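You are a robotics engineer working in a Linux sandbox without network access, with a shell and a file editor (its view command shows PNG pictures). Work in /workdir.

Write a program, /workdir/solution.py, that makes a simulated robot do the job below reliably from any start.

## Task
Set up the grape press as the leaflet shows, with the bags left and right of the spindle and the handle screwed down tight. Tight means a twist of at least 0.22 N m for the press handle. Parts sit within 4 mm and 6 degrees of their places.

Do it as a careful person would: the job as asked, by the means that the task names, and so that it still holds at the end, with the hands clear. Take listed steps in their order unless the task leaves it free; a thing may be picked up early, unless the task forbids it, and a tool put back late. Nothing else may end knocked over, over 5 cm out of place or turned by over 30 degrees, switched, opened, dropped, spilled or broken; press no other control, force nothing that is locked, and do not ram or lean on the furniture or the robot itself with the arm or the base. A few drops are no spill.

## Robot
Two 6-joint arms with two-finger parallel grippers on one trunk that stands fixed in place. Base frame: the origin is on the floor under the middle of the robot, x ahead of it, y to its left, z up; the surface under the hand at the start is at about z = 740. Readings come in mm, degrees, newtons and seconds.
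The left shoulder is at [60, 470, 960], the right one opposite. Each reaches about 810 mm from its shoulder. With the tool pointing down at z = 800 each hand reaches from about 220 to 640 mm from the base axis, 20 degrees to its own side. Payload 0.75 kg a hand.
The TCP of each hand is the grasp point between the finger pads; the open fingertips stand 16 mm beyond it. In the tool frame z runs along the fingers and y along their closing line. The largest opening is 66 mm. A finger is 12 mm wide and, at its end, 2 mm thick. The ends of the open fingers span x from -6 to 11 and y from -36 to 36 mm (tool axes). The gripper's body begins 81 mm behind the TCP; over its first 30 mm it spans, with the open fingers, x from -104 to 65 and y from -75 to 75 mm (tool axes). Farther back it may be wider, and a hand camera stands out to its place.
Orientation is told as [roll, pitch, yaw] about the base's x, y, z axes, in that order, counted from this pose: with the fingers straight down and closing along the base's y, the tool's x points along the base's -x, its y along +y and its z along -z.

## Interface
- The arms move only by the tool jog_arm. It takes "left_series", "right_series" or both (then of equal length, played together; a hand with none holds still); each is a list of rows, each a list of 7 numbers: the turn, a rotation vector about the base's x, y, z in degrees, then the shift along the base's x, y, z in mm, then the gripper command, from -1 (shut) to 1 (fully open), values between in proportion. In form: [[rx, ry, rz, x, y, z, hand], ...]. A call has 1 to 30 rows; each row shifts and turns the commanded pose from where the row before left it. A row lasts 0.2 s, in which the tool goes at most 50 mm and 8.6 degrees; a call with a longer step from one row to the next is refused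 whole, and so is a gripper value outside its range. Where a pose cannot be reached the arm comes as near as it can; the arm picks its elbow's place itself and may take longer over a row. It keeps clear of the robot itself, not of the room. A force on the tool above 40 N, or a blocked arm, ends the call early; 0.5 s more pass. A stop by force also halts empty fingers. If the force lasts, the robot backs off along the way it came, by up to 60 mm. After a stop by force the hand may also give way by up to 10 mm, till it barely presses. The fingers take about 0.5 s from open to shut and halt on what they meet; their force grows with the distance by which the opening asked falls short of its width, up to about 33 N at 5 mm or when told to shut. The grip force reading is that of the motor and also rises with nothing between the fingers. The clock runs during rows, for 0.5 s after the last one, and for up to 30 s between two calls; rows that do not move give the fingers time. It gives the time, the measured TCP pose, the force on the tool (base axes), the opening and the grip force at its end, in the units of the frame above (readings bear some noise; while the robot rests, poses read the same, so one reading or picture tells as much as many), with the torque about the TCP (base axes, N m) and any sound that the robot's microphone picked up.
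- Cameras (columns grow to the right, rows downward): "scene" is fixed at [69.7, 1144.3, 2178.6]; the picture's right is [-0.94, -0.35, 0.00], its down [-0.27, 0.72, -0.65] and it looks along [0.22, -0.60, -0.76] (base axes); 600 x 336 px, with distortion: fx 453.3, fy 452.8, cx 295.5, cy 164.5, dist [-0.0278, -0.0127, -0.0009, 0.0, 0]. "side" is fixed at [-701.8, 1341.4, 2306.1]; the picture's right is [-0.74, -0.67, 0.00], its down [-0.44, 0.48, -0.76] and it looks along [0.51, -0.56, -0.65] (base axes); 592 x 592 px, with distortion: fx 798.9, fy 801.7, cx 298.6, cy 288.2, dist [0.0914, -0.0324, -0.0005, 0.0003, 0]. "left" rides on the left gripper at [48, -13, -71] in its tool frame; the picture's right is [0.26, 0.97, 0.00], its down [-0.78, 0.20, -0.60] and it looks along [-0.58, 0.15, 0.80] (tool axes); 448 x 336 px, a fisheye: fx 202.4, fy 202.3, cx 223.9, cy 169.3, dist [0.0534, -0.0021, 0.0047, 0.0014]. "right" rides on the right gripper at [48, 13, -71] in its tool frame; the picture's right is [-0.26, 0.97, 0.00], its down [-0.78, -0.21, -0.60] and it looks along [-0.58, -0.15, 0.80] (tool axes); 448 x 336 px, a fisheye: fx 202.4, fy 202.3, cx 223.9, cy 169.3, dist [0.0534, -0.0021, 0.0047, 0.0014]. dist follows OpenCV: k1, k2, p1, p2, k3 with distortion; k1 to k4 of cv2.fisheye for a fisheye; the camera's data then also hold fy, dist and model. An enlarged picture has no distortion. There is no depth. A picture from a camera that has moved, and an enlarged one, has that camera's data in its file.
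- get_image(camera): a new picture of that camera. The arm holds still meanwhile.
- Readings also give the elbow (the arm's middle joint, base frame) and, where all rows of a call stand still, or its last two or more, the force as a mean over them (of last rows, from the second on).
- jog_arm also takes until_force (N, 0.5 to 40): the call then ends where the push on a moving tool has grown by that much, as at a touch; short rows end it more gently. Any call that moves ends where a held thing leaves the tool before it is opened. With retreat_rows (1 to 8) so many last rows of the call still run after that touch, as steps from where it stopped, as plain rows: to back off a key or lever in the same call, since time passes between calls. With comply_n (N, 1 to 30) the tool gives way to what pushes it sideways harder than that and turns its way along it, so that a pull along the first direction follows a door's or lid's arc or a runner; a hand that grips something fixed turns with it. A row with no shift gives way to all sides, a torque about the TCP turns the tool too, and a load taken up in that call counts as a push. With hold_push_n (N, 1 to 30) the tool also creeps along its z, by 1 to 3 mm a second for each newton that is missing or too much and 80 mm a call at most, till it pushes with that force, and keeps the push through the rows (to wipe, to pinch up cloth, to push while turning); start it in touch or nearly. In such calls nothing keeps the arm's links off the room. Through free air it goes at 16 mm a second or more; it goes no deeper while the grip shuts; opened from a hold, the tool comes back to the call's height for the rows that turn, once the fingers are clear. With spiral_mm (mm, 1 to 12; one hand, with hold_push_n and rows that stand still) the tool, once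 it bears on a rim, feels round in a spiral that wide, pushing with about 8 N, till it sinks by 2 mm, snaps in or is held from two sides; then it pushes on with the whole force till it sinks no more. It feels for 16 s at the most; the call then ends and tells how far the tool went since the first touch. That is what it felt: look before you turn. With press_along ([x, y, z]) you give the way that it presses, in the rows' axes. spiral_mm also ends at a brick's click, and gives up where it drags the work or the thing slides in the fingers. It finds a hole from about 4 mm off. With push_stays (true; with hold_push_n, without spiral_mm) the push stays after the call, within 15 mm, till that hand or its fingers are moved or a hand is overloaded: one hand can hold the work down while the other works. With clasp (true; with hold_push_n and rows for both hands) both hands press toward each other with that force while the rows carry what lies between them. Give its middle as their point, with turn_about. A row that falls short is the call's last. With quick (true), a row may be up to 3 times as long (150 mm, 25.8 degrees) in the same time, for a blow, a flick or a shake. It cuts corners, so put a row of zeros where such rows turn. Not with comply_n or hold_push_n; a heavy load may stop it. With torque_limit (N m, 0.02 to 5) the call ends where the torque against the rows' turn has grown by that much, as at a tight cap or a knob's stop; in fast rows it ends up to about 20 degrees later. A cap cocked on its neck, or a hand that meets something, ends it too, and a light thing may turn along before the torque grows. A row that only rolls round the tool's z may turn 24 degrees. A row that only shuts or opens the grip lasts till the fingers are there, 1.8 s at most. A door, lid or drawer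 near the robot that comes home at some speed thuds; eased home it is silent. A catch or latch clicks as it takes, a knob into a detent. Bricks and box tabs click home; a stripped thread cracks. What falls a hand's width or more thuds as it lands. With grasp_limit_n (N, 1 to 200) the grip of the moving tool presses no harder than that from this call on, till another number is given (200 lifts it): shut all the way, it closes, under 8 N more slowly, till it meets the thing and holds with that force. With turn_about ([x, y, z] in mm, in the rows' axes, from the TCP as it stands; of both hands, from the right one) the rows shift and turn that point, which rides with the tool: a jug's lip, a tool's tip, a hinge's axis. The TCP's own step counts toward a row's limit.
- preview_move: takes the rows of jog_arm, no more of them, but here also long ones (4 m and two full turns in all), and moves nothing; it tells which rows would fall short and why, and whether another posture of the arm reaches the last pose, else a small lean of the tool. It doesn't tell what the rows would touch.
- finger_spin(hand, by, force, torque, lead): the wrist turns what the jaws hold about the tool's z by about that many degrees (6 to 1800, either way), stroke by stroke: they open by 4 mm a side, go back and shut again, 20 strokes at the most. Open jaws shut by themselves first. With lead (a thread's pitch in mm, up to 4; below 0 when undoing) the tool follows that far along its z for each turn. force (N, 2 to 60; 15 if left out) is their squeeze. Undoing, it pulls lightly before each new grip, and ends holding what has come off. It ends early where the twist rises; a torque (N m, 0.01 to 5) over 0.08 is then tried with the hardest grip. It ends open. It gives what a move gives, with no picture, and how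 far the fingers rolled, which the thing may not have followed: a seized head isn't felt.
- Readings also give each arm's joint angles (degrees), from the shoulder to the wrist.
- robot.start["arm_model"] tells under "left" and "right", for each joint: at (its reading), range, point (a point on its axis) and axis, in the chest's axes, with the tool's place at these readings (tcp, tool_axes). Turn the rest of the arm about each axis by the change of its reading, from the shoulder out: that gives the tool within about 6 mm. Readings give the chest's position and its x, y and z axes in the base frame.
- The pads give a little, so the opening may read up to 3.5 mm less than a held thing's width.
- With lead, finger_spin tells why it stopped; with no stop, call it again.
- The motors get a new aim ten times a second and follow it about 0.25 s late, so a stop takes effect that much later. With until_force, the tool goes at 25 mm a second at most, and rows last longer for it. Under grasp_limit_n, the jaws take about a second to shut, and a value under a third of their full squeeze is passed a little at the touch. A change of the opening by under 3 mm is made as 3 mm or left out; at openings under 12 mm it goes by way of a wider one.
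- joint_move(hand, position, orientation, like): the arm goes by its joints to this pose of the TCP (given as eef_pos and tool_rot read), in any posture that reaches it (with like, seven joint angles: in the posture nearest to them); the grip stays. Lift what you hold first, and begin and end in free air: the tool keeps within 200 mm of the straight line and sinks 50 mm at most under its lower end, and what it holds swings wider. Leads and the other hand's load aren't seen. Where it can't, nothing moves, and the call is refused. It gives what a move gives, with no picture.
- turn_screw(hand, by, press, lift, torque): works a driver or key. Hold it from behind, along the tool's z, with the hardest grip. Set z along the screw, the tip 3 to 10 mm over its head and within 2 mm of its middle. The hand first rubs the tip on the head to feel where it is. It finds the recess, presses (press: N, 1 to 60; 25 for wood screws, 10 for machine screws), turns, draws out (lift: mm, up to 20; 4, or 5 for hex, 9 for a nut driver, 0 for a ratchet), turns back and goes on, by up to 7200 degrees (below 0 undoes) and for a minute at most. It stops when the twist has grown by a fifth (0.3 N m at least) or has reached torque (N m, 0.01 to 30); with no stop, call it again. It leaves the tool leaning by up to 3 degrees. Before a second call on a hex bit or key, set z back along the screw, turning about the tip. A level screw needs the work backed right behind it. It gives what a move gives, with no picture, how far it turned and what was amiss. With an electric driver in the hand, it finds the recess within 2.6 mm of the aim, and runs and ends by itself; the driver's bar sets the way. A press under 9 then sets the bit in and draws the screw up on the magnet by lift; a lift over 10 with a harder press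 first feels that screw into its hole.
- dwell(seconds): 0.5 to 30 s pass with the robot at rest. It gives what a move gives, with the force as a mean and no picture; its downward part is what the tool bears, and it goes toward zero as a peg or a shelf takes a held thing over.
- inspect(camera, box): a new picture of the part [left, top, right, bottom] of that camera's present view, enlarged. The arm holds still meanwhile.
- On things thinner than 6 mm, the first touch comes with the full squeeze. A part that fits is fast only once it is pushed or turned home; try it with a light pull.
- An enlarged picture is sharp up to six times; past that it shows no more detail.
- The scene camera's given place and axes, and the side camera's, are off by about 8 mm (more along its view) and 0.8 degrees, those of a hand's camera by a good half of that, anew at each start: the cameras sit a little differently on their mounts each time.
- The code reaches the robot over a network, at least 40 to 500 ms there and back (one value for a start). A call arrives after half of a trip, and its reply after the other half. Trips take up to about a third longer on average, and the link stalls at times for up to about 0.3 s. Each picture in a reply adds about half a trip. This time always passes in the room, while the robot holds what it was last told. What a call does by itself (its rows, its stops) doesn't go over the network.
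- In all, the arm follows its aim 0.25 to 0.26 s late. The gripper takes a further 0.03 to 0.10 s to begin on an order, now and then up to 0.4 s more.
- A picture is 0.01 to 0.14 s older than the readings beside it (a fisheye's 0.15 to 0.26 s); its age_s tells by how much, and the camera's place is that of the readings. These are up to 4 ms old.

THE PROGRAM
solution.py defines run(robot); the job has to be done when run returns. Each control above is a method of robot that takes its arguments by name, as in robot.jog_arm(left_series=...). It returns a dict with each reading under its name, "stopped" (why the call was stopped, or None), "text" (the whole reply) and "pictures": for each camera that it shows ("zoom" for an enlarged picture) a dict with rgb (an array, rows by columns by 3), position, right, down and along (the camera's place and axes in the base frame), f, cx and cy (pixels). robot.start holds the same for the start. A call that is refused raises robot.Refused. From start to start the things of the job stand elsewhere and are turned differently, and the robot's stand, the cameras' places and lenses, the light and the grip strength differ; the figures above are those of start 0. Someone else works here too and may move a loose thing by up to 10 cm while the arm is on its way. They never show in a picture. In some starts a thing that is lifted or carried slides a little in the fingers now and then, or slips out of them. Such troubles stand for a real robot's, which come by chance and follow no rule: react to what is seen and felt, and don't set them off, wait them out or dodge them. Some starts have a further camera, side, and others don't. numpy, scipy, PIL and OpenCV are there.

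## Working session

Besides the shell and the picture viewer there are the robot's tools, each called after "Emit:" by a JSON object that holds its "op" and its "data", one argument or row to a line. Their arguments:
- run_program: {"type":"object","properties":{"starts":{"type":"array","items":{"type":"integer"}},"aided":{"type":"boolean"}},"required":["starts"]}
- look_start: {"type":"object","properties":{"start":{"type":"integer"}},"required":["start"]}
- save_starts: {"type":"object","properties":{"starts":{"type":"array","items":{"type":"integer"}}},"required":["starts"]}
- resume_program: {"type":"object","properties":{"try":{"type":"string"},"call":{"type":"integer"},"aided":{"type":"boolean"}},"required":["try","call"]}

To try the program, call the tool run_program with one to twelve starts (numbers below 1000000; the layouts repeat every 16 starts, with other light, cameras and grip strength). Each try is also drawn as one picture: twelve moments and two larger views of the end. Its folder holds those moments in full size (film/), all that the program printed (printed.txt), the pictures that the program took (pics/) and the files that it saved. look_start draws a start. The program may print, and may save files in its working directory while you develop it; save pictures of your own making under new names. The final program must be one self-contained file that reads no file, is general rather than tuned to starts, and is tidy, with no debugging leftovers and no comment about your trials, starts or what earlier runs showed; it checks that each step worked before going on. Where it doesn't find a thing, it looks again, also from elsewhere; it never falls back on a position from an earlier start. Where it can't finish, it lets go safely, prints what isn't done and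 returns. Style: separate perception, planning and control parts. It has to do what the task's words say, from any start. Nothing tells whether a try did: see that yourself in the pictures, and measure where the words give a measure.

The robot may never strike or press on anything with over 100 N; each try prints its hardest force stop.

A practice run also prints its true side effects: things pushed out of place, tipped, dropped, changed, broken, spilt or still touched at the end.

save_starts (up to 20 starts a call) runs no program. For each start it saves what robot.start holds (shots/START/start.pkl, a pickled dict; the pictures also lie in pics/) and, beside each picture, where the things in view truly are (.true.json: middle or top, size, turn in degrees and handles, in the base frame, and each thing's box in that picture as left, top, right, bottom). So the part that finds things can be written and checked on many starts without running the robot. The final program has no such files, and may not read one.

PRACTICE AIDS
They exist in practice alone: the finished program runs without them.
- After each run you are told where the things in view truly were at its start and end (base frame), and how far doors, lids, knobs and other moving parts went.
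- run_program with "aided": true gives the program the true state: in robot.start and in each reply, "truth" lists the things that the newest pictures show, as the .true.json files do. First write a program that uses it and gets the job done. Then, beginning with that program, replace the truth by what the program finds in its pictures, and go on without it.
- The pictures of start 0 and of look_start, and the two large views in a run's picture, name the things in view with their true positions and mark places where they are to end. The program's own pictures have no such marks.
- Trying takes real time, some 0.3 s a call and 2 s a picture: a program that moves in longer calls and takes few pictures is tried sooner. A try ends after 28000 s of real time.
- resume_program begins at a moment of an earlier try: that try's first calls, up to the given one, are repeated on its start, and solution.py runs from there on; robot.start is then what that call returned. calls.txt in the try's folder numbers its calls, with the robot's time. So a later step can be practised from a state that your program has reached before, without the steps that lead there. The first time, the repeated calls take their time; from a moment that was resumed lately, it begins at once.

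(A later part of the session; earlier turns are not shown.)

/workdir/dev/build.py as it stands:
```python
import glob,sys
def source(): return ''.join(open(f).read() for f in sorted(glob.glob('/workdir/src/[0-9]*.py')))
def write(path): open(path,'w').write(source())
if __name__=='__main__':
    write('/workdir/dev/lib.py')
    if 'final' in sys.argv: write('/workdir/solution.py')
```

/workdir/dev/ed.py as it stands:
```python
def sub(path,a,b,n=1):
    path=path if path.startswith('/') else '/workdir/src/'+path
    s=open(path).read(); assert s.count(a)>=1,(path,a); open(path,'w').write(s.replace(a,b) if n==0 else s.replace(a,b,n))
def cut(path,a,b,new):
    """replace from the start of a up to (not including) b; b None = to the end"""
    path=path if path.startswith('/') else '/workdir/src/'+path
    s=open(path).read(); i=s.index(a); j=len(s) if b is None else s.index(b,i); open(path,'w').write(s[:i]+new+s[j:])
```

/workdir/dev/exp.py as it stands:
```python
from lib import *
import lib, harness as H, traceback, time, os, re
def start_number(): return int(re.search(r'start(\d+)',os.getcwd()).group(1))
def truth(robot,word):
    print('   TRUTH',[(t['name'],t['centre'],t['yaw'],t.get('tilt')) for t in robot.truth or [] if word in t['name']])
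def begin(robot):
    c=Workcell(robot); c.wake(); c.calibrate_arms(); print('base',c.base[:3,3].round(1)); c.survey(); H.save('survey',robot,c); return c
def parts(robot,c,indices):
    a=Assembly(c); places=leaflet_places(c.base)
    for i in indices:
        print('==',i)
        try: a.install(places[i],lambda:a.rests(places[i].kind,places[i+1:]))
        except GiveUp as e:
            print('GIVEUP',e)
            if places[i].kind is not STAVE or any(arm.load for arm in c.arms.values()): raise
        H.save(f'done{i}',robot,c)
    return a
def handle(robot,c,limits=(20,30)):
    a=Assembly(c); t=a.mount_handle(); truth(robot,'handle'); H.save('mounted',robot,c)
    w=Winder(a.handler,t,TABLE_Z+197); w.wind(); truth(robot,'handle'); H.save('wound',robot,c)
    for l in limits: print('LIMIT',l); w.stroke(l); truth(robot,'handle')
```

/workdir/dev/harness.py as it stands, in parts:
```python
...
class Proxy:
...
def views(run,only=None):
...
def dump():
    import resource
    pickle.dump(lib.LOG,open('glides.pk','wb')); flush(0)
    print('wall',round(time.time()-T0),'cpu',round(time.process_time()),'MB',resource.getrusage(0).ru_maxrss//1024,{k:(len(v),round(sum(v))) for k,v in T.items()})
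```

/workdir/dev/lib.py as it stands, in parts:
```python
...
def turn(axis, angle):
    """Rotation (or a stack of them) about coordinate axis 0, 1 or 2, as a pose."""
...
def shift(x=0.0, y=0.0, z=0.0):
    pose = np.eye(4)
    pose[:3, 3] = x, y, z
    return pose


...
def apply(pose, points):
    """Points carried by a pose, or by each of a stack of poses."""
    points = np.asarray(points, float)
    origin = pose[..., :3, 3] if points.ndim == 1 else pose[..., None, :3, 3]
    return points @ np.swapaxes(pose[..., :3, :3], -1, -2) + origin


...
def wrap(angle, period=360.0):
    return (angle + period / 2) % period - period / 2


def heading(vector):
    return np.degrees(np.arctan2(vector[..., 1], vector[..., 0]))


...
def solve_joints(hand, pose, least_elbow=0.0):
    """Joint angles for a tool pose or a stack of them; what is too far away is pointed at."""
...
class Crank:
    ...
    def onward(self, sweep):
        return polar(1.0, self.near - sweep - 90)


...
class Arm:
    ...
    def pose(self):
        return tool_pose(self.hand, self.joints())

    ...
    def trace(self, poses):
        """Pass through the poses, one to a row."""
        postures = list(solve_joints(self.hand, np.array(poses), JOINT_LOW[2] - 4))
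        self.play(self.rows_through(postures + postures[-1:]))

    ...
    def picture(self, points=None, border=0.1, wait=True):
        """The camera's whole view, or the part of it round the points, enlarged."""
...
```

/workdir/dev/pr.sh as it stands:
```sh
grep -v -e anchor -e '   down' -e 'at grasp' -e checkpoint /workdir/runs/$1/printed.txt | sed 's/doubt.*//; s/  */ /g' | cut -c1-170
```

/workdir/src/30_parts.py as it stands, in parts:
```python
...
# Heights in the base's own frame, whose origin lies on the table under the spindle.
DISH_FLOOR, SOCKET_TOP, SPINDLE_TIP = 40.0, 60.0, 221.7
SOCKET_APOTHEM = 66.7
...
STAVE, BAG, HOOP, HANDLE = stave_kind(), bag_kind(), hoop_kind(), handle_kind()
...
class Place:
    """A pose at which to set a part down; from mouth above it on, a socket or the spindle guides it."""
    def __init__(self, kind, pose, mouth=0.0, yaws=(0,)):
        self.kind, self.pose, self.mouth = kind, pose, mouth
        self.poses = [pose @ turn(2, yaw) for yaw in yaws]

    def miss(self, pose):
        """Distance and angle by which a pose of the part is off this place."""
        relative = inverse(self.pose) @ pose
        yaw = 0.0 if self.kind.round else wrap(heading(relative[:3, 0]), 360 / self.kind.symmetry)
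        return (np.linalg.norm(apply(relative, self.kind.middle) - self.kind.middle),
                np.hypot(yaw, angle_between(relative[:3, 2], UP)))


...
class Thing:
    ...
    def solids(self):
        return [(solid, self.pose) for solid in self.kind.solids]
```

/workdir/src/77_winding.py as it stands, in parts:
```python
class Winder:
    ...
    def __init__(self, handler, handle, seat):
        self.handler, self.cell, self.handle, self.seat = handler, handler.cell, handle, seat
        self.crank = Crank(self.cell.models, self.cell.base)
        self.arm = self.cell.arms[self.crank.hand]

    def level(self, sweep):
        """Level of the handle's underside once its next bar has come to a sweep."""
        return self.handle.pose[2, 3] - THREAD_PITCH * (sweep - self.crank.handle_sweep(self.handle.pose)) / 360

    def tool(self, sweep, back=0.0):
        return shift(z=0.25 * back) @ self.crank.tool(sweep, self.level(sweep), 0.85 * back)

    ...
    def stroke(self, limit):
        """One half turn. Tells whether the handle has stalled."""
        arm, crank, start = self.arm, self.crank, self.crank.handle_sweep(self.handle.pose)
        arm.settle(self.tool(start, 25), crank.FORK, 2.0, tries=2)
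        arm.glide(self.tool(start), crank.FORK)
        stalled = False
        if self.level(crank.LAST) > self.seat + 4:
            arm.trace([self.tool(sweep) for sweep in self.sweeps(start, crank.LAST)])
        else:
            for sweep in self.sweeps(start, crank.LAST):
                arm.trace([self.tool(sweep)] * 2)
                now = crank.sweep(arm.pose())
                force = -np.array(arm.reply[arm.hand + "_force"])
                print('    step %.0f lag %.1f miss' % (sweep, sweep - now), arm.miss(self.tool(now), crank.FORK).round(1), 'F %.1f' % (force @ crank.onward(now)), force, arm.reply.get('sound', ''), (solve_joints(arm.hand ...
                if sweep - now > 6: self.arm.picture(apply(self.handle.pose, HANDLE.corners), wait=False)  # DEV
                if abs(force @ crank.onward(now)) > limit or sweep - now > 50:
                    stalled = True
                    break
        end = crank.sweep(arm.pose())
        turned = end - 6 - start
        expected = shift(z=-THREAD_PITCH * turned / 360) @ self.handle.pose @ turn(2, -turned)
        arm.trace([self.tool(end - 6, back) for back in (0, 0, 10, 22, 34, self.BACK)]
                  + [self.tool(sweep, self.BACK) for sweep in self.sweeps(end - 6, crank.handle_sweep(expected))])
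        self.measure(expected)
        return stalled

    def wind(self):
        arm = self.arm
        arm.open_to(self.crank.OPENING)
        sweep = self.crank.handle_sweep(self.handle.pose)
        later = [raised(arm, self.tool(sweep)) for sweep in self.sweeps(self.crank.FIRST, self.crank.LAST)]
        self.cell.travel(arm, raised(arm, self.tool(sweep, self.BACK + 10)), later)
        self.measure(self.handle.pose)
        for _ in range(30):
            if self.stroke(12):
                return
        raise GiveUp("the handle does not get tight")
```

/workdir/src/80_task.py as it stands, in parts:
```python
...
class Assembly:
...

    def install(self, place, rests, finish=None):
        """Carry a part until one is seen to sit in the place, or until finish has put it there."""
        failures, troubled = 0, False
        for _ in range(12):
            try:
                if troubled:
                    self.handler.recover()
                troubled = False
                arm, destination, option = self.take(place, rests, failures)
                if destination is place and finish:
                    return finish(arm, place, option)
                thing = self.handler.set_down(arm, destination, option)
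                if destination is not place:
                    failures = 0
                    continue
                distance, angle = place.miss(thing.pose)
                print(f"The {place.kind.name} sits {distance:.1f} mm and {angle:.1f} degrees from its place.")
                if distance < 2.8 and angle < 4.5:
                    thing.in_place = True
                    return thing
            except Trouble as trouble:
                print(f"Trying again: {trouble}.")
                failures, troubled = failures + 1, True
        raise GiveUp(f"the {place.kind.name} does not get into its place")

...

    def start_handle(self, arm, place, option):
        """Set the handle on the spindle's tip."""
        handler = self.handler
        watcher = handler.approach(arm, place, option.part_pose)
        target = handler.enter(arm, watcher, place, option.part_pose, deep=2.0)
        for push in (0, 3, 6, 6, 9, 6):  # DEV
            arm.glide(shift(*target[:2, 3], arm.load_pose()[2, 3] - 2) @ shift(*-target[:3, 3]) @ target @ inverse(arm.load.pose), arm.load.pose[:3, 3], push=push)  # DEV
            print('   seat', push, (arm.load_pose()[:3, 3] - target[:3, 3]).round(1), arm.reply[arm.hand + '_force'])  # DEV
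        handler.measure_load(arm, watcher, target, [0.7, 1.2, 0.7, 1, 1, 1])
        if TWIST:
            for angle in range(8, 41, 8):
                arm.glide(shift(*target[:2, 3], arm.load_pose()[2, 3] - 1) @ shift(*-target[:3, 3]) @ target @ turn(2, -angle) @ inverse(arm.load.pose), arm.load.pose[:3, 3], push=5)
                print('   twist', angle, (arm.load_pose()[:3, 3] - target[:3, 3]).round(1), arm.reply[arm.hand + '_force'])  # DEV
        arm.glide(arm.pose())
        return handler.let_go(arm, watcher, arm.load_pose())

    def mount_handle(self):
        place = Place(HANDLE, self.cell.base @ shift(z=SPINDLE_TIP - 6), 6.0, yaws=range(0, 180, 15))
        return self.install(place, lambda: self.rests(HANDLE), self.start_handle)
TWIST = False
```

```bash
cd /workdir; sh dev/pr.sh 024_start9 | grep -v "step" | head -150
```

```text
== 11
board call 222 right tilt 15 w 40 drop 0 cost 0.3 True
 close board share 0.64 n 192 d [ 0. 0.1 -1.1] [0. 0. 0.1] 
 close board share 0.67 n 197 d [0.3 0.1 0.2] [ 0. 0.1 -0. ] 
 shut 38.6 33.1 for 40 [ 0.4 0.4 -1.2]
 held board share 0.81 n 454 d [-0.6 -0.9 0.2] [0.3 0. 0.8] 
 far 0 [ 1.6 -0.8 -6.4] [ 0.17 -0. -0.04 0.02 0.23 0.05] [ 1. 1. 1. -1. -1. 1.] [ 0.18 -0.11 0.05 -0.05 0.17 0.12]
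 held board share 0.79 n 439 d [-0.4 -0.2 -0.5] [-0. -0. 0.] 
 peck IN [-0.2 -0. 3.1] [0.1 0.6 0.5] [-0.6 0.3 -2.8] [-1.3 -0.5 -8. ]
 let go at [-1. -0.3 0.8]
 placed board share 0.81 n 356 d [-1.1 -0.1 -0.4] [ 0.3 0.2 -0.1] 
The board sits 1.2 mm and 0.3 degrees from its place.
== 12
spacer call 271 left tilt 5 w 52 drop 0 cost 0.2 False
 close spacer share 0.90 n 287 d [1. 2.4 1.5] [ 0.2 -0.1 0.2] 
 close spacer share 0.93 n 298 d [ 0.3 -0. -0.2] [ 0.1 -0. -0.3] 
 shut 48.9 33.3 for 52 [ 2.9 -1.3 0.9]
 held spacer share 0.91 n 407 d [-0.9 1. 0.6] [-0.3 -0.1 -0.2] 
 held spacer share 0.87 n 376 d [-0. -0.8 0.2] [ 0.1 0.2 -0. ] 
 let go at [ 0.7 -0. 3. ]
 placed spacer share 0.86 n 522 d [0.5 0.2 0.1] [ 0.2 -0.1 0.5] 
spacer call 315 right tilt 0 w 52 drop 0 cost 0.1 True
 close spacer share 0.87 n 275 d [ 0.7 0.3 -1.5] [-0.2 0.1 -0.3] 
 close spacer share 0.91 n 286 d [ 0.2 -0. -0.1] [-0. 0. 0.3] 
 shut 50.2 33.5 for 52 [ 0.4 -0.1 -0. ]
 held spacer share 0.95 n 386 d [ 0.8 -1.4 0.5] [ 0.3 -0.1 0.3] 
 held spacer share 0.93 n 366 d [0.2 0.1 0.1] [-0. -0. 0.] 
 far 2 [0.6 1. 5.2] [-0.06 -0. 1.03 0.04 -0.49 -0.01] [ 1. -1. 1. -1. -1. 1.] [ 0.24 0.15 -0.85 -0.03 0.67 0. ]
 peck out [0.6 1. 8.7] [ 0.3 0.4 -4.2] [-0.7 -0.5 -4.2] [-0.6 -0.4 -4.2]
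 far 0 [ 0.1 -0.2 -5.1] [-0.01 -0. -0.85 0.07 0.64 0. ] [-1. -1. 1. -1. -1. 1.] [ 0.24 0.15 -1.45 0.03 1.12 0. ]
 far 1 [-0.5 -0.4 5.2] [-0.02 0. 0.72 0.08 -0.69 0. ] [-1. -1. -1. -1. 1. 1.] [ 0.22 0.15 -0.94 0.08 0.64 0. ]
 far 2 [ 0.1 -0.2 -7.4] [-0.01 -0. -1.19 0.07 0.92 0. ] [-1. -1. 1. -1. -1. 1.] [ 0.22 0.15 -1.75 0.13 1.26 0. ]
 peck out [ 0.1 -0.2 -3.9] [-0.4 -0.7 3.3] [-0.4 -0.1 0.5] [-0.5 -0.2 0.5]
 peck out [0.4 0.6 5.3] [ 0.1 0.6 -1.5] [-0.2 0.7 -1.5] [-1.2 -0. -1.7]
 held spacer share 0.92 n 362 d [ 0.1 -0.1 -0.1] [-0. 0. 0.] 
 peck IN [0.3 0.6 3.8] [0.5 0.6 0.3] [-0.4 -0. -4. ] [-1.1 -0.7 -6.7]
 let go at [ 0.9 -0.2 4.9]
 placed spacer share 0.87 n 467 d [ 0.2 0.5 -0.7] [ 0.3 -0. -0.3] 
The spacer sits 0.8 mm and 0.3 degrees from its place.
== 13
spacer call 393 left tilt 25 w 52 drop 0 cost 0.6 False
 close spacer share 0.93 n 284 d [ 0.1 -1.2 2.8] [ 0.2 -0. 0.8] 
 close spacer share 0.94 n 275 d [0.1 0.1 0.1] [ 0. 0. -0.3] 
 shut 50.8 32.8 for 52 [-1. -0.3 -0.2]
 held spacer share 0.88 n 388 d [-1. 0.4 1.3] [-0.1 -0.1 -0.3] 
 held spacer share 0.87 n 377 d [ 0.2 -0.1 0.2] [-0. 0. -0.] 
 let go at [-0.1 -0. 2. ]
 placed spacer share 0.91 n 506 d [0. 0.6 0.2] [ 0.3 -0. -0.2] 
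spacer call 441 right tilt 0 w 52 drop 0 cost 0.1 True
 close spacer share 0.94 n 298 d [-0.2 1.6 -1.7] [-0.2 0. 0.7] 
 close spacer share 0.92 n 294 d [-0. -0.1 -0.1] [-0.1 0. -0.1] 
 shut 50.8 33.1 for 52 [-0.6 0.2 -0.8]
 held spacer share 0.93 n 367 d [ 0. -1.4 0.6] [ 0.2 -0.1 -0.1] 
 far 0 [-1. 0.1 -5. ] [-0.07 0. -1.14 0.01 0.65 0.08] [ 1. -1. 1. -1. -1. 1.] [ 0.26 -0.22 -0.99 -0.12 0.88 0.48]
 held spacer share 0.94 n 366 d [-0.1 0. -0. ] [ 0. -0. 0.] 
 peck IN [0.3 0.2 3.3] [ 0.4 0.3 -3.9] [ 0.3 -0.2 -8.5]
 let go at [1.2 0. 2.3]
 placed spacer share 0.89 n 370 d [ 0.9 0. -0.8] [ 0.4 0.2 -0.2] 
The spacer sits 1.3 mm and 0.4 degrees from its place.
== 14
washer call 489 left tilt 20 w 42 drop 0 cost 0.7 False
 close washer share 0.88 n 274 d [ 0.5 -0.5 1.4] [ 0.2 -0. 0.1] 
 close washer share 0.85 n 247 d [ 0.1 -0.1 0.1] [ 0.1 -0.1 0.2] 
 shut 40.8 32.9 for 42 [ 1.1 -0.3 1.2]
 held washer share 0.81 n 301 d [-0.1 0.3 0.5] [-0. 0.2 0.1] 
 held washer share 0.68 n 220 d [-0.1 -0.1 0.1] [ 0. -0. 0.] 
 let go at [-0. 0.2 1.8]
 placed washer share 0.70 n 272 d [-0.3 -0.1 -0.2] [ 0.5 -0.1 -0.1] 
washer call 532 right tilt 5 w 42 drop 0 cost 0.2 True
 close washer share 0.85 n 261 d [-0.1 1.7 -1.4] [-0.2 0.2 -0.4] 
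 close washer share 0.85 n 263 d [0.1 0.1 0.1] [-0.2 0. -0.2] 
 shut 41.0 33.2 for 42 [ 1.8 -1.5 1. ]
 held washer share 0.85 n 327 d [1.1 0.5 0.6] [ 0.2 -0.1 -0.3] 
 far 0 [ 1.8 -1.3 -5.8] [ 0.15 -0.57 -0.09 0.16 0.25 -0.02] [ 1. -1. 1. 1. -1. 1.] [ 0.12 -0.45 0.12 -0.02 0.12 0.18]
 held washer share 0.84 n 321 d [-0.2 -0.1 -0.1] [-0.1 0.1 -0. ] 
 peck IN [0.3 0.4 3.3] [ 0.1 0.4 -2.6] [-0.3 0.3 -6. ]
 let go at [0.1 0.7 2.6]
 placed washer share 0.87 n 314 d [ 0.6 0.6 -0.9] [ 0.1 0.2 -0.2] 
The washer sits 1.2 mm and 0.2 degrees from its place.
handle call 580 right tilt 10 w 34 drop 0 cost 0.2 True
 close handle share 0.76 n 305 d [ 0.3 1.2 -1.4] [-0.1 -0.1 0.2] 
 close handle share 0.77 n 308 d [-0.1 0.1 -0.1] [-0.1 -0.1 -0.1] 
 shut 32.1 33.0 for 34 [-0.3 0.6 0.1]
 held handle share 0.60 n 358 d [-0.5 -0.1 0.9] [ 0.7 0.2 -0.3] 
 held handle share 0.59 n 356 d [ 0.1 0.2 -0.7] [-0.2 0.2 0.1] 
 far 2 [-0.8 0.6 -7. ] [-0.09 -0.69 -0.07 -0.02 -0.03 -0.01] [-1. -1. 1. 1. -1. 1.] [ 0.11 -0.61 0.28 0.04 0.08 0.13]
 peck IN [-0.8 0.6 -3.5] [-1.7 -0. -2. ] [-1.1 0.1 -4.7]
 seat 0 [ 0.6 0.2 -0.3] [14.9, 10.6, 1.3]
 seat 3 [ 0.6 0. -4.7] [15.0, 11.9, 0.0]
 seat 6 [ 1. 0.2 -7.5] [10.0, 6.5, -3.9]
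 seat 6 [ 1.2 0.3 -7.6] [15.0, 11.1, 4.9]
 seat 9 [ 1.2 0.3 -7.6] [13.9, 11.2, 7.7]
 seat 6 [ 1.4 0.3 -7.7] [11.7, 8.2, 9.0]
 held handle share 0.61 n 365 d [ 0.2 -0.2 -0.4] [-0. 0.2 0. ] 
 placed handle share 0.67 n 529 d [ 0.3 -0.1 -0.3] [0. 0.2 0. ] 
 TRUTH [('press handle', [510.0, -150.0, 962.0], 30.0, 0)]
 handle z 948.0 sweep 5 share 0.78 n 268 d [-0.4 0.2 0.7] [-0.1 0.5 -0. ] 
 handle z 946.9 sweep -90 share 0.71 n 215 d [-0.4 -0.5 -0.4] [-0.1 0.3 3.6] 
 handle z 945.5 sweep -90 share 0.74 n 230 d [-0.1 -0.1 0.1] [-0.2 0.3 3.2] 
 handle z 944.0 sweep -91 share 0.71 n 213 d [-0.1 -0.1 0.1] [-0.1 0.1 3.7] 
 handle z 942.6 sweep -91 share 0.69 n 215 d [-0. 0. 0.1] [-0.1 0.2 3.7] 
 handle z 942.5 sweep -90 share 0.71 n 236 d [-0.1 0.1 -0.1] [ 0.2 0.1 -0.8] 
 TRUTH [('press handle', [510.0, -150.0, 957.0], 126.0, 0)]
LIMIT 20
 handle z 941.0 sweep -90 share 0.70 n 211 d [-0. -0.1 0.1] [-0.1 -0.1 4.1] 
 TRUTH [('press handle', [510.0, -150.0, 956.0], -54.0, 0)]
LIMIT 30
 handle z 939.7 sweep -92 share 0.73 n 228 d [ 0.1 -0.1 0.2] [0. 0.1 4.1] 
 TRUTH [('press handle', [510.0, -150.0, 954.0], 127.0, 0)]
wall 1188 cpu 27 MB 188 {'jog_arm': (316, 898), 'dwell': (76, 103), 'inspect': (136, 162)}
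```

View /workdir/runs/024_start9/film.png

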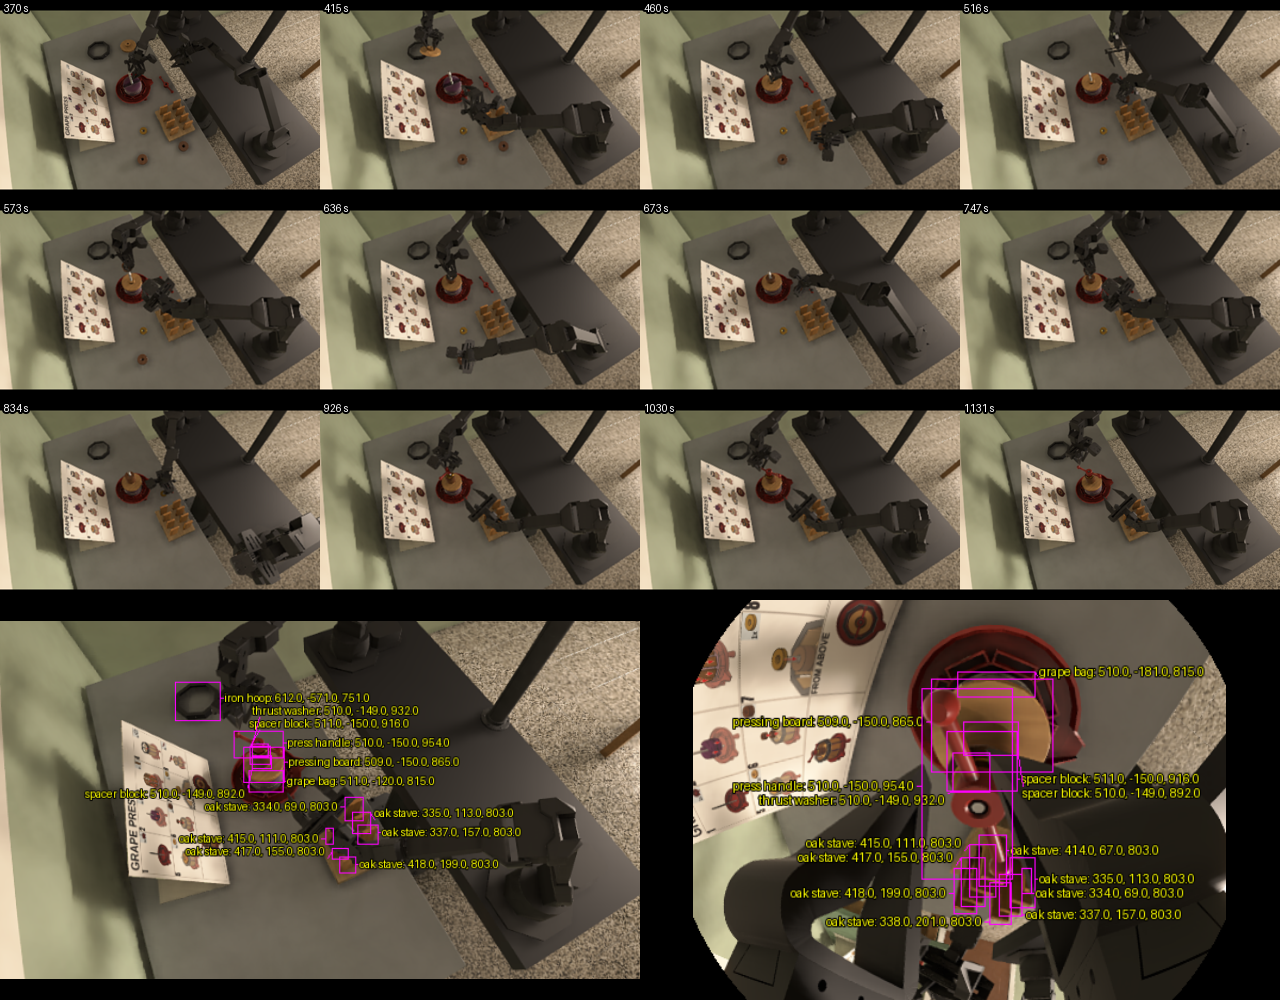

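```bash
cd /workdir; cat > /tmp/e4.py <<'E'
import sys; sys.path.insert(0,'/workdir/dev')
from ed import *
cut('80_task.py','    def start_handle(',None,'''    def mount_handle(self):
        place = Place(HANDLE, self.cell.base @ shift(z=THREAD_START), SPINDLE_TIP - THREAD_START, yaws=range(0, 180, 15))
        return self.install(place, lambda: self.rests(HANDLE))
''')
sub('80_task.py','''                if destination is place and finish:
                    return finish(arm, place, option)
''','')
sub('80_task.py','''def install(self, place, rests, finish=None):
        """Carry a part until one is seen to sit in the place, or until finish has put it there."""''','''def install(self, place, rests):
        """Carry a part until one is seen to sit in the place."""''')
sub('30_parts.py','DISH_FLOOR, SOCKET_TOP, SPINDLE_TIP = 40.0, 60.0, 221.7','DISH_FLOOR, SOCKET_TOP, THREAD_START, SPINDLE_TIP = 40.0, 60.0, 208.5, 221.7')
sub('30_parts.py','''        yaw = 0.0 if self.kind.round else wrap(heading(relative[:3, 0]), 360 / self.kind.symmetry)
''','''        yaw = 0.0 if self.kind.round else np.abs(wrap(heading(relative[:3, 0]) - self.yaws, 360 / self.kind.symmetry)).min()
''')
sub('30_parts.py','''        self.kind, self.pose, self.mouth = kind, pose, mouth
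        self.poses = [pose @ turn(2, yaw) for yaw in yaws]''','''        self.kind, self.pose, self.mouth, self.yaws = kind, pose, mouth, np.array(yaws)
        self.poses = pose @ turn(2, self.yaws)''')
cut('77_winding.py','        stalled = False','        end = crank.sweep','''        stalled = False
        if self.level(crank.LAST) > self.seat + 4.5:
            arm.trace([self.tool(sweep) for sweep in self.sweeps(start, crank.LAST)])
        else:
            sweeps, forces = [], []
            for sweep in self.sweeps(start, crank.LAST):
                arm.trace([self.tool(sweep)] * 2)
                now = crank.sweep(arm.pose())
                force = -np.array(arm.reply[arm.hand + "_force"])
                sweeps.append(now)
                forces.append(force @ crank.onward(now))
                excess = forces[-1] - np.interp(now, *self.free_run) if self.free_run else 0
                print('    step %.0f lag %.1f miss' % (sweep, sweep - now), arm.miss(self.tool(now), crank.FORK).round(1), 'F %.1f ex %.1f' % (forces[-1], excess), force, (solve_joints(arm.hand, arm.aim) - arm.readings).round(1))  # DEV
                if excess > 4:  # DEV
                    view = arm.picture(apply(self.handle.pose, HANDLE.corners), wait=False); view.screens = arm.solids()  # DEV
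                    print('      truth', [(t['centre'], t['yaw']) for t in arm.robot.truth if 'handle' in t['name']])  # DEV
                if excess > limit or sweep - now > 50:
                    stalled = True
                    break
            self.free_run = self.free_run or (sweeps, forces)
''')
sub('77_winding.py','''        self.arm = self.cell.arms[self.crank.hand]
''','''        self.arm, self.free_run = self.cell.arms[self.crank.hand], None
''')
sub('77_winding.py','for _ in range(30):','for _ in range(14):')
sub('77_winding.py','self.stroke(12)','self.stroke(10)')
sub('77_winding.py','turned = end - 6 - start','turned = end - 8 - start')
E
python3 /tmp/e4.py; python3 dev/build.py
cat > solution.py <<'E'
import sys,time
sys.path.insert(0, '/workdir/dev')
from exp import *
def run(robot):
    robot=H.Proxy(robot)
    try:
        c=begin(robot)
        parts(robot,c,range(15))
        handle(robot,c,(17,26) if start_number()%2 else (17,))
    except Exception: traceback.print_exc(file=sys.stdout)
    finally: H.dump()
E
python3 -c "
import sys; sys.path.insert(0,'/workdir/dev'); import exp"
```

```text
(no output)
```

Emit:
{"op": "run_program", "data": {
  "starts": [16,17,18,19,20,22,23,24,27,28,30,31],
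  "aided": true
}}

```text
start 16: the program ran to its end; ended at 2178 s after 1270 calls; force stops 0; side effects: none; picture: runs/025_start16/film.png
truly, at the start (base frame, mm): oak stave middle [365.0, 394.0, 803.0], turned -98.0 degrees; oak stave middle [359.0, 350.0, 803.0], turned -98.0 degrees; oak stave middle [353.0, 307.0, 803.0], turned -98.0 degrees; oak stave middle [346.0, 263.0, 803.0], turned -98.0 degrees; oak stave middle [444.0, 383.0, 803.0], turned -98.0 degrees; oak stave middle [438.0, 339.0, 803.0], turned -98.0 degrees; oak stave middle [432.0, 295.0, 803.0], turned -98.0 degrees; oak stave middle [426.0, 252.0, 803.0], turned -98.0 degrees; iron hoop middle [693.0, -330.0, 751.0], turned 89.0 degrees; grape bag middle [441.0, -168.0, 775.0], turned -67.0 degrees; grape bag middle [603.0, -175.0, 775.0], turned 83.0 degrees; pressing board middle [421.0, -392.0, 755.0], turned -180.0 degrees; spacer block middle [649.0, 244.0, 752.0], turned 40.0 degrees; spacer block middle [545.0, 233.0, 752.0], turned -142.0 degrees; thrust washer middle [612.0, 401.0, 744.0], turned -2.0 degrees; press handle middle [329.0, -53.0, 753.0], turned -107.0 degrees
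truly, at the end (base frame, mm): oak stave middle [577.0, 51.0, 837.0], turned 0.0 degrees; oak stave middle [463.0, 98.0, 837.0], turned 135.0 degrees; oak stave middle [510.0, 117.0, 837.0], turned 90.0 degrees; oak stave middle [511.0, -17.0, 837.0], turned 90.0 degrees; oak stave middle [443.0, 50.0, 837.0], turned 0.0 degrees; oak stave middle [462.0, 3.0, 837.0], turned -135.0 degrees; oak stave middle [558.0, 97.0, 837.0], turned -135.0 degrees; oak stave middle [558.0, 3.0, 837.0], turned 135.0 degrees; iron hoop middle [510.0, 50.0, 886.0], turned -90.0 degrees; grape bag middle [508.0, 83.0, 815.0], turned 89.0 degrees; grape bag middle [509.0, 19.0, 815.0], turned -89.0 degrees; pressing board middle [413.0, -194.0, 755.0], turned 174.0 degrees; spacer block middle [649.0, 244.0, 752.0], turned 40.0 degrees; spacer block middle [545.0, 233.0, 752.0], turned -142.0 degrees; thrust washer middle [612.0, 401.0, 744.0], turned -2.0 degrees; press handle middle [329.0, -53.0, 753.0], turned -107.0 degrees
 0.4 2.6 0.3 0.3 0.9]
board call 1207 right tilt 35 w 40 drop 0 cost 1.0 True
   close board share 0.57 n 197 d [-0.2  0.1 -0.2] [ 0.1 -0.  -0.1] doubt [0.2 0.2 1.  0.1 0.1 0.2]
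   close board share 0.56 n 181 d [-0.2  0.  -0.2] [ 0.  0. -0.] doubt [0.2 0.2 1.  0.1 0.1 0.1]
   at grasp [-0.5  0.4  0.3]
   shut 0.0 18.4 for 40 [0.5 1.9 1.1]
Trying again: the fingers did not shut on the board.
   again board share 0.71 n 234 d [ 0.  -0.2  0.5] [-0.  -0.   0.1] doubt [0.4 0.4 2.5 0.2 0.2 0.7]
board call 1224 right tilt 35 w 40 drop 0 cost 1.0 True
   close board share 0.58 n 198 d [ 0.   0.2 -0.4] [0.  0.  0.3] doubt [0.2 0.2 1.  0.1 0.1 0.2]
   close board share 0.56 n 181 d [ 0.1 -0.2  0.1] [-0.  -0.  -0.1] doubt [0.2 0.2 1.  0.1 0.1 0.1]
   at grasp [ 0.5  0.9 -0.7]
   shut 0.0 17.7 for 40 [ 0.7  0.3 -1.5]
Trying again: the fingers did not shut on the board.
   again board share 0.72 n 249 d [ 0.8 -0.3  0.1] [-0.  0.  0.] doubt [0.4 0.4 2.6 0.3 0.3 0.9]
board call 1241 right tilt 35 w 40 drop 0 cost 1.0 True
   close board share 0.57 n 193 d [-0.2  0.2 -0.1] [0.  0.  0.1] doubt [0.2 0.2 1.  0.1 0.1 0.2]
   close board share 0.56 n 179 d [-0.3 -0.  -0.1] [-0.   0.  -0.2] doubt [0.2 0.2 1.  0.1 0.1 0.1]
   at grasp [ 0.2  0.5 -0.6]
   shut 0.0 16.2 for 40 [ 1.9  1.  -0.5]
Trying again: the fingers did not shut on the board.
   again board share 0.72 n 236 d [ 0.6 -0.4  0.2] [-0.  0.  0.] doubt [0.4 0.4 2.5 0.2 0.2 0.7]
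board call 1258 right tilt 35 w 40 drop 0 cost 1.0 True
   close board share 0.57 n 194 d [-0.   0.6  0.1] [ 0.  -0.1 -0.1] doubt [0.2 0.2 1.  0.1 0.1 0.2]
   close board share 0.57 n 183 d [-0.5 -0.1 -0.4] [-0.   0.1 -0.2] doubt [0.2 0.2 1.  0.1 0.1 0.2]
   at grasp [0.4 0.6 0.1]
   shut 0.0 17.5 for 40 [ 0.8  1.4 -0.7]
Trying again: the fingers did not shut on the board.
GIVEUP the board does not get into its place
Traceback (most recent call last):
  File "solution.py", line 8, in run
    parts(robot,c,range(15))
    ~~~~~^^^^^^^^^^^^^^^^^^^
  File "/workdir/dev/exp.py", line 12, in parts
    try: a.install(places[i],lambda:a.rests(places[i].kind,places[i+1:]))
         ~~~~~~~~~^^^^^^^^^^^^^^^^^^^^^^^^^^^^^^^^^^^^^^^^^^^^^^^^^^^^^^^
  File "/workdir/dev/lib.py", line 1893, in install
    raise GiveUp(f"the {place.kind.name} does not get into its place")
lib.GiveUp: the board does not get into its place
wall 2639 cpu 154 MB 209 {'jog_arm': (702, 1661), 'joint_move': (2, 2), 'dwell': (240, 313), 'get_image': (27, 39), 'inspect': (299, 408)}

start 17: the program ran to its end; ended at 2294 s after 1475 calls; force stops 0; side effects: none; picture: runs/025_start17/film.png
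truly, at the start (base frame, mm): oak stave middle [392.0, 286.0, 803.0], turned -92.0 degrees; oak stave middle [390.0, 242.0, 803.0], turned -92.0 degrees; oak stave middle [389.0, 198.0, 803.0], turned -92.0 degrees; oak stave middle [387.0, 154.0, 803.0], turned -92.0 degrees; oak stave middle [471.0, 283.0, 803.0], turned -92.0 degrees; oak stave middle [470.0, 239.0, 803.0], turned -92.0 degrees; oak stave middle [469.0, 195.0, 803.0], turned -92.0 degrees; oak stave middle [467.0, 151.0, 803.0], turned -92.0 degrees; iron hoop middle [725.0, -402.0, 751.0], turned 172.0 degrees; grape bag middle [354.0, -190.0, 775.0], turned -178.0 degrees; grape bag middle [598.0, -249.0, 775.0], turned 102.0 degrees; pressing board middle [514.0, -387.0, 755.0], turned 119.0 degrees; spacer block middle [637.0, 177.0, 752.0], turned 138.0 degrees; spacer block middle [600.0, 324.0, 752.0], turned -142.0 degrees; thrust washer middle [403.0, 398.0, 744.0], turned 90.0 degrees; press handle middle [368.0, 7.0, 753.0], turned -105.0 degrees
truly, at the end (base frame, mm): oak stave middle [513.0, -2.0, 837.0], turned -45.0 degrees; oak stave middle [561.0, -117.0, 837.0], turned 90.0 degrees; oak stave middle [608.0, -97.0, 837.0], turned 135.0 degrees; oak stave middle [627.0, -50.0, 837.0], turned -180.0 degrees; oak stave middle [493.0, -50.0, 837.0], turned -180.0 degrees; oak stave middle [512.0, -97.0, 837.0], turned -135.0 degrees; oak stave middle [560.0, 17.0, 837.0], turned -90.0 degrees; oak stave middle [608.0, -3.0, 837.0], turned -135.0 degrees; iron hoop middle [403.0, -179.0, 751.0], turned 45.0 degrees; grape bag middle [560.0, -20.0, 815.0], turned 89.0 degrees; grape bag middle [559.0, -81.0, 815.0], turned -89.0 degrees; pressing board middle [514.0, -387.0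, 755.0], turned 119.0 degrees; spacer block middle [637.0, 177.0, 752.0], turned 138.0 degrees; spacer block middle [600.0, 324.0, 752.0], turned -142.0 degrees; thrust washer middle [403.0, 398.0, 744.0], turned 90.0 degrees; press handle middle [368.0, 7.0, 753.0], turned -105.0 degrees
t [0.1 0.1 0.1 0.2 0.5 0.4]
   held hoop share 0.86 n 438 d [-0.2  0.1 -0. ] [ 0. -0.  0.] doubt [0.1 0.1 0.2 0.3 0.5 0.4]
   peck IN  [1.3 1.3 5.1] [0.3 1.3 0.9] [-0.4  0.8 -3. ] [-1.1  0.4 -5.3]
      far 0 [1.3 5.5 9.8] [-0.4   0.    1.05  0.27 -0.12 -0.3 ] [-1.  1.  1. -1. -1.  1.] [ 0.11  0.16  0.52  0.04 -0.17  0.45]
      far 1 [ 0.5  5.3 10.3] [-0.37  0.    0.22  0.13  0.47 -0.36] [-1.  1.  1.  1. -1.  1.] [-0.05  0.16  0.62  0.1   0.03  0.3 ]
      far 2 [ 0.7  5.8 11. ] [-0.32  0.    0.04 -0.03  0.77 -0.34] [-1.  1.  1.  1. -1.  1.] [-0.17  0.16  0.63  0.09  0.34  0.16]
      far 3 [ 0.8  3.  10.1] [-0.14  0.87 -0.1  -0.01  0.48 -0.07] [-1.  1. -1.  1.  1. -1.] [-0.24  0.58  0.59  0.08  0.57  0.13]
      far 4 [0.9 2.1 9.9] [-0.07  0.58  0.56 -0.08 -0.26  0.15] [-1.  1. -1.  1.  1. -1.] [-0.27  0.86  0.86  0.04  0.44  0.21]
Trying again: the right hand is held up by something.
   anchor right share 0.91 n 126 d [ 0.   0.5 -0.6] [-0.  0. -0.] doubt [0.1 0.1 0.1 0.3 0.3 0.4]
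   anchor left share 0.66 n 37 d [0.4 0.3 0.5] [ 0.  0. -0.] doubt [0.1 0.1 0.1 1.  0.6 0.6]
   held hoop share 0.82 n 418 d [-0.3  0.1 -1.3] [ 0.2 -0.3  0.1] doubt [0.1 0.1 0.1 0.5 0.5 0.6]
   down 7 [ 0.9 -0.4  7.2]
   anchor right share 0.86 n 79 d [-0.   0.8 -0.7] [-0.  0. -0.] doubt [0.1 0.1 0.1 0.3 0.3 0.4]
   anchor left share 0.67 n 36 d [0.4 0.2 0.2] [ 0.  0. -0.] doubt [0.1 0.1 0.1 1.  0.6 0.6]
   held hoop share 0.79 n 406 d [ 0.1 -0.2  0.2] [-0.  -0.2 -0. ] doubt [0.1 0.1 0.1 0.5 0.5 0.5]
   let go at [0.6 0.3 2.6]
   anchor right share 0.88 n 134 d [-0.2  0.6 -0.6] [-0. -0.  0.] doubt [0.1 0.1 0.1 0.3 0.3 0.4]
   anchor left share 0.65 n 34 d [0.3 0.3 0.4] [ 0.  0. -0.] doubt [0.1 0.1 0.1 1.  0.5 0.6]
   placed hoop share 0.78 n 452 d [ 0.6 -0.1 -1.6] [0.3 0.3 0.7] doubt [0.1 0.1 0.2 0.5 0.5 0.5]
GIVEUP the hoop does not get into its place
Traceback (most recent call last):
  File "solution.py", line 8, in run
    parts(robot,c,range(15))
    ~~~~~^^^^^^^^^^^^^^^^^^^
  File "/workdir/dev/exp.py", line 12, in parts
    try: a.install(places[i],lambda:a.rests(places[i].kind,places[i+1:]))
         ~~~~~~~~~^^^^^^^^^^^^^^^^^^^^^^^^^^^^^^^^^^^^^^^^^^^^^^^^^^^^^^^
  File "/workdir/dev/lib.py", line 1893, in install
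    raise GiveUp(f"the {place.kind.name} does not get into its place")
lib.GiveUp: the hoop does not get into its place
wall 2887 cpu 127 MB 288 {'jog_arm': (832, 1954), 'joint_move': (3, 2), 'dwell': (255, 301), 'get_image': (29, 42), 'inspect': (356, 433)}

start 18: the program ran to its end; ended at 1468 s after 959 calls; force stops 1, the hardest at 41 N; side effects: gp hoop is still touched; picture: runs/025_start18/film.png
truly, at the start (base frame, mm): oak stave middle [365.0, 275.0, 803.0], turned -98.0 degrees; oak stave middle [359.0, 232.0, 803.0], turned -98.0 degrees; oak stave middle [353.0, 188.0, 803.0], turned -98.0 degrees; oak stave middle [348.0, 144.0, 803.0], turned -98.0 degrees; oak stave middle [445.0, 264.0, 803.0], turned -98.0 degrees; oak stave middle [439.0, 221.0, 803.0], turned -98.0 degrees; oak stave middle [433.0, 177.0, 803.0], turned -98.0 degrees; oak stave middle [427.0, 134.0, 803.0], turned -98.0 degrees; iron hoop middle [657.0, -430.0, 751.0], turned 70.0 degrees; grape bag middle [418.0, -217.0, 775.0], turned 78.0 degrees; grape bag middle [612.0, -249.0, 775.0], turned -57.0 degrees; pressing board middle [424.0, -408.0, 755.0], turned 94.0 degrees; spacer block middle [574.0, 308.0, 752.0], turned -57.0 degrees; spacer block middle [614.0, 202.0, 752.0], turned -167.0 degrees; thrust washer middle [689.0, 348.0, 744.0], turned -7.0 degrees; press handle middle [318.0, -135.0, 753.0], turned -93.0 degrees
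truly, at the end (base frame, mm): oak stave middle [443.0, -50.0, 837.0], turned 0.0 degrees; oak stave middle [510.0, -117.0, 837.0], turned -90.0 degrees; oak stave middle [557.0, -97.0, 837.0], turned -45.0 degrees; oak stave middle [577.0, -50.0, 837.0], turned 0.0 degrees; oak stave middle [510.0, 17.0, 837.0], turned 90.0 degrees; oak stave middle [463.0, -2.0, 837.0], turned 135.0 degrees; oak stave middle [462.0, -97.0, 837.0], turned -135.0 degrees; oak stave middle [557.0, -3.0, 837.0], turned -135.0 degrees; iron hoop middle [502.0, -49.0, 931.0], turned 91.0 degrees; grape bag middle [511.0, -20.0, 815.0], turned 89.0 degrees; grape bag middle [512.0, -79.0, 815.0], turned -90.0 degrees; pressing board middle [424.0, -408.0, 755.0], turned 94.0 degrees; spacer block middle [574.0, 308.0, 752.0], turned -57.0 degrees; spacer block middle [614.0, 202.0, 752.0], turned -167.0 degrees; thrust washer middle [689.0, 348.0, 744.0], turned -7.0 degrees; press handle middle [318.0, -135.0, 753.0], turned -93.0 degrees
ht share 0.76 n 267 d [0.7 0.7 0.2] [-0.  -0.   0.1] doubt [0.1 0.1 0.1 0.3 0.2 0.2]
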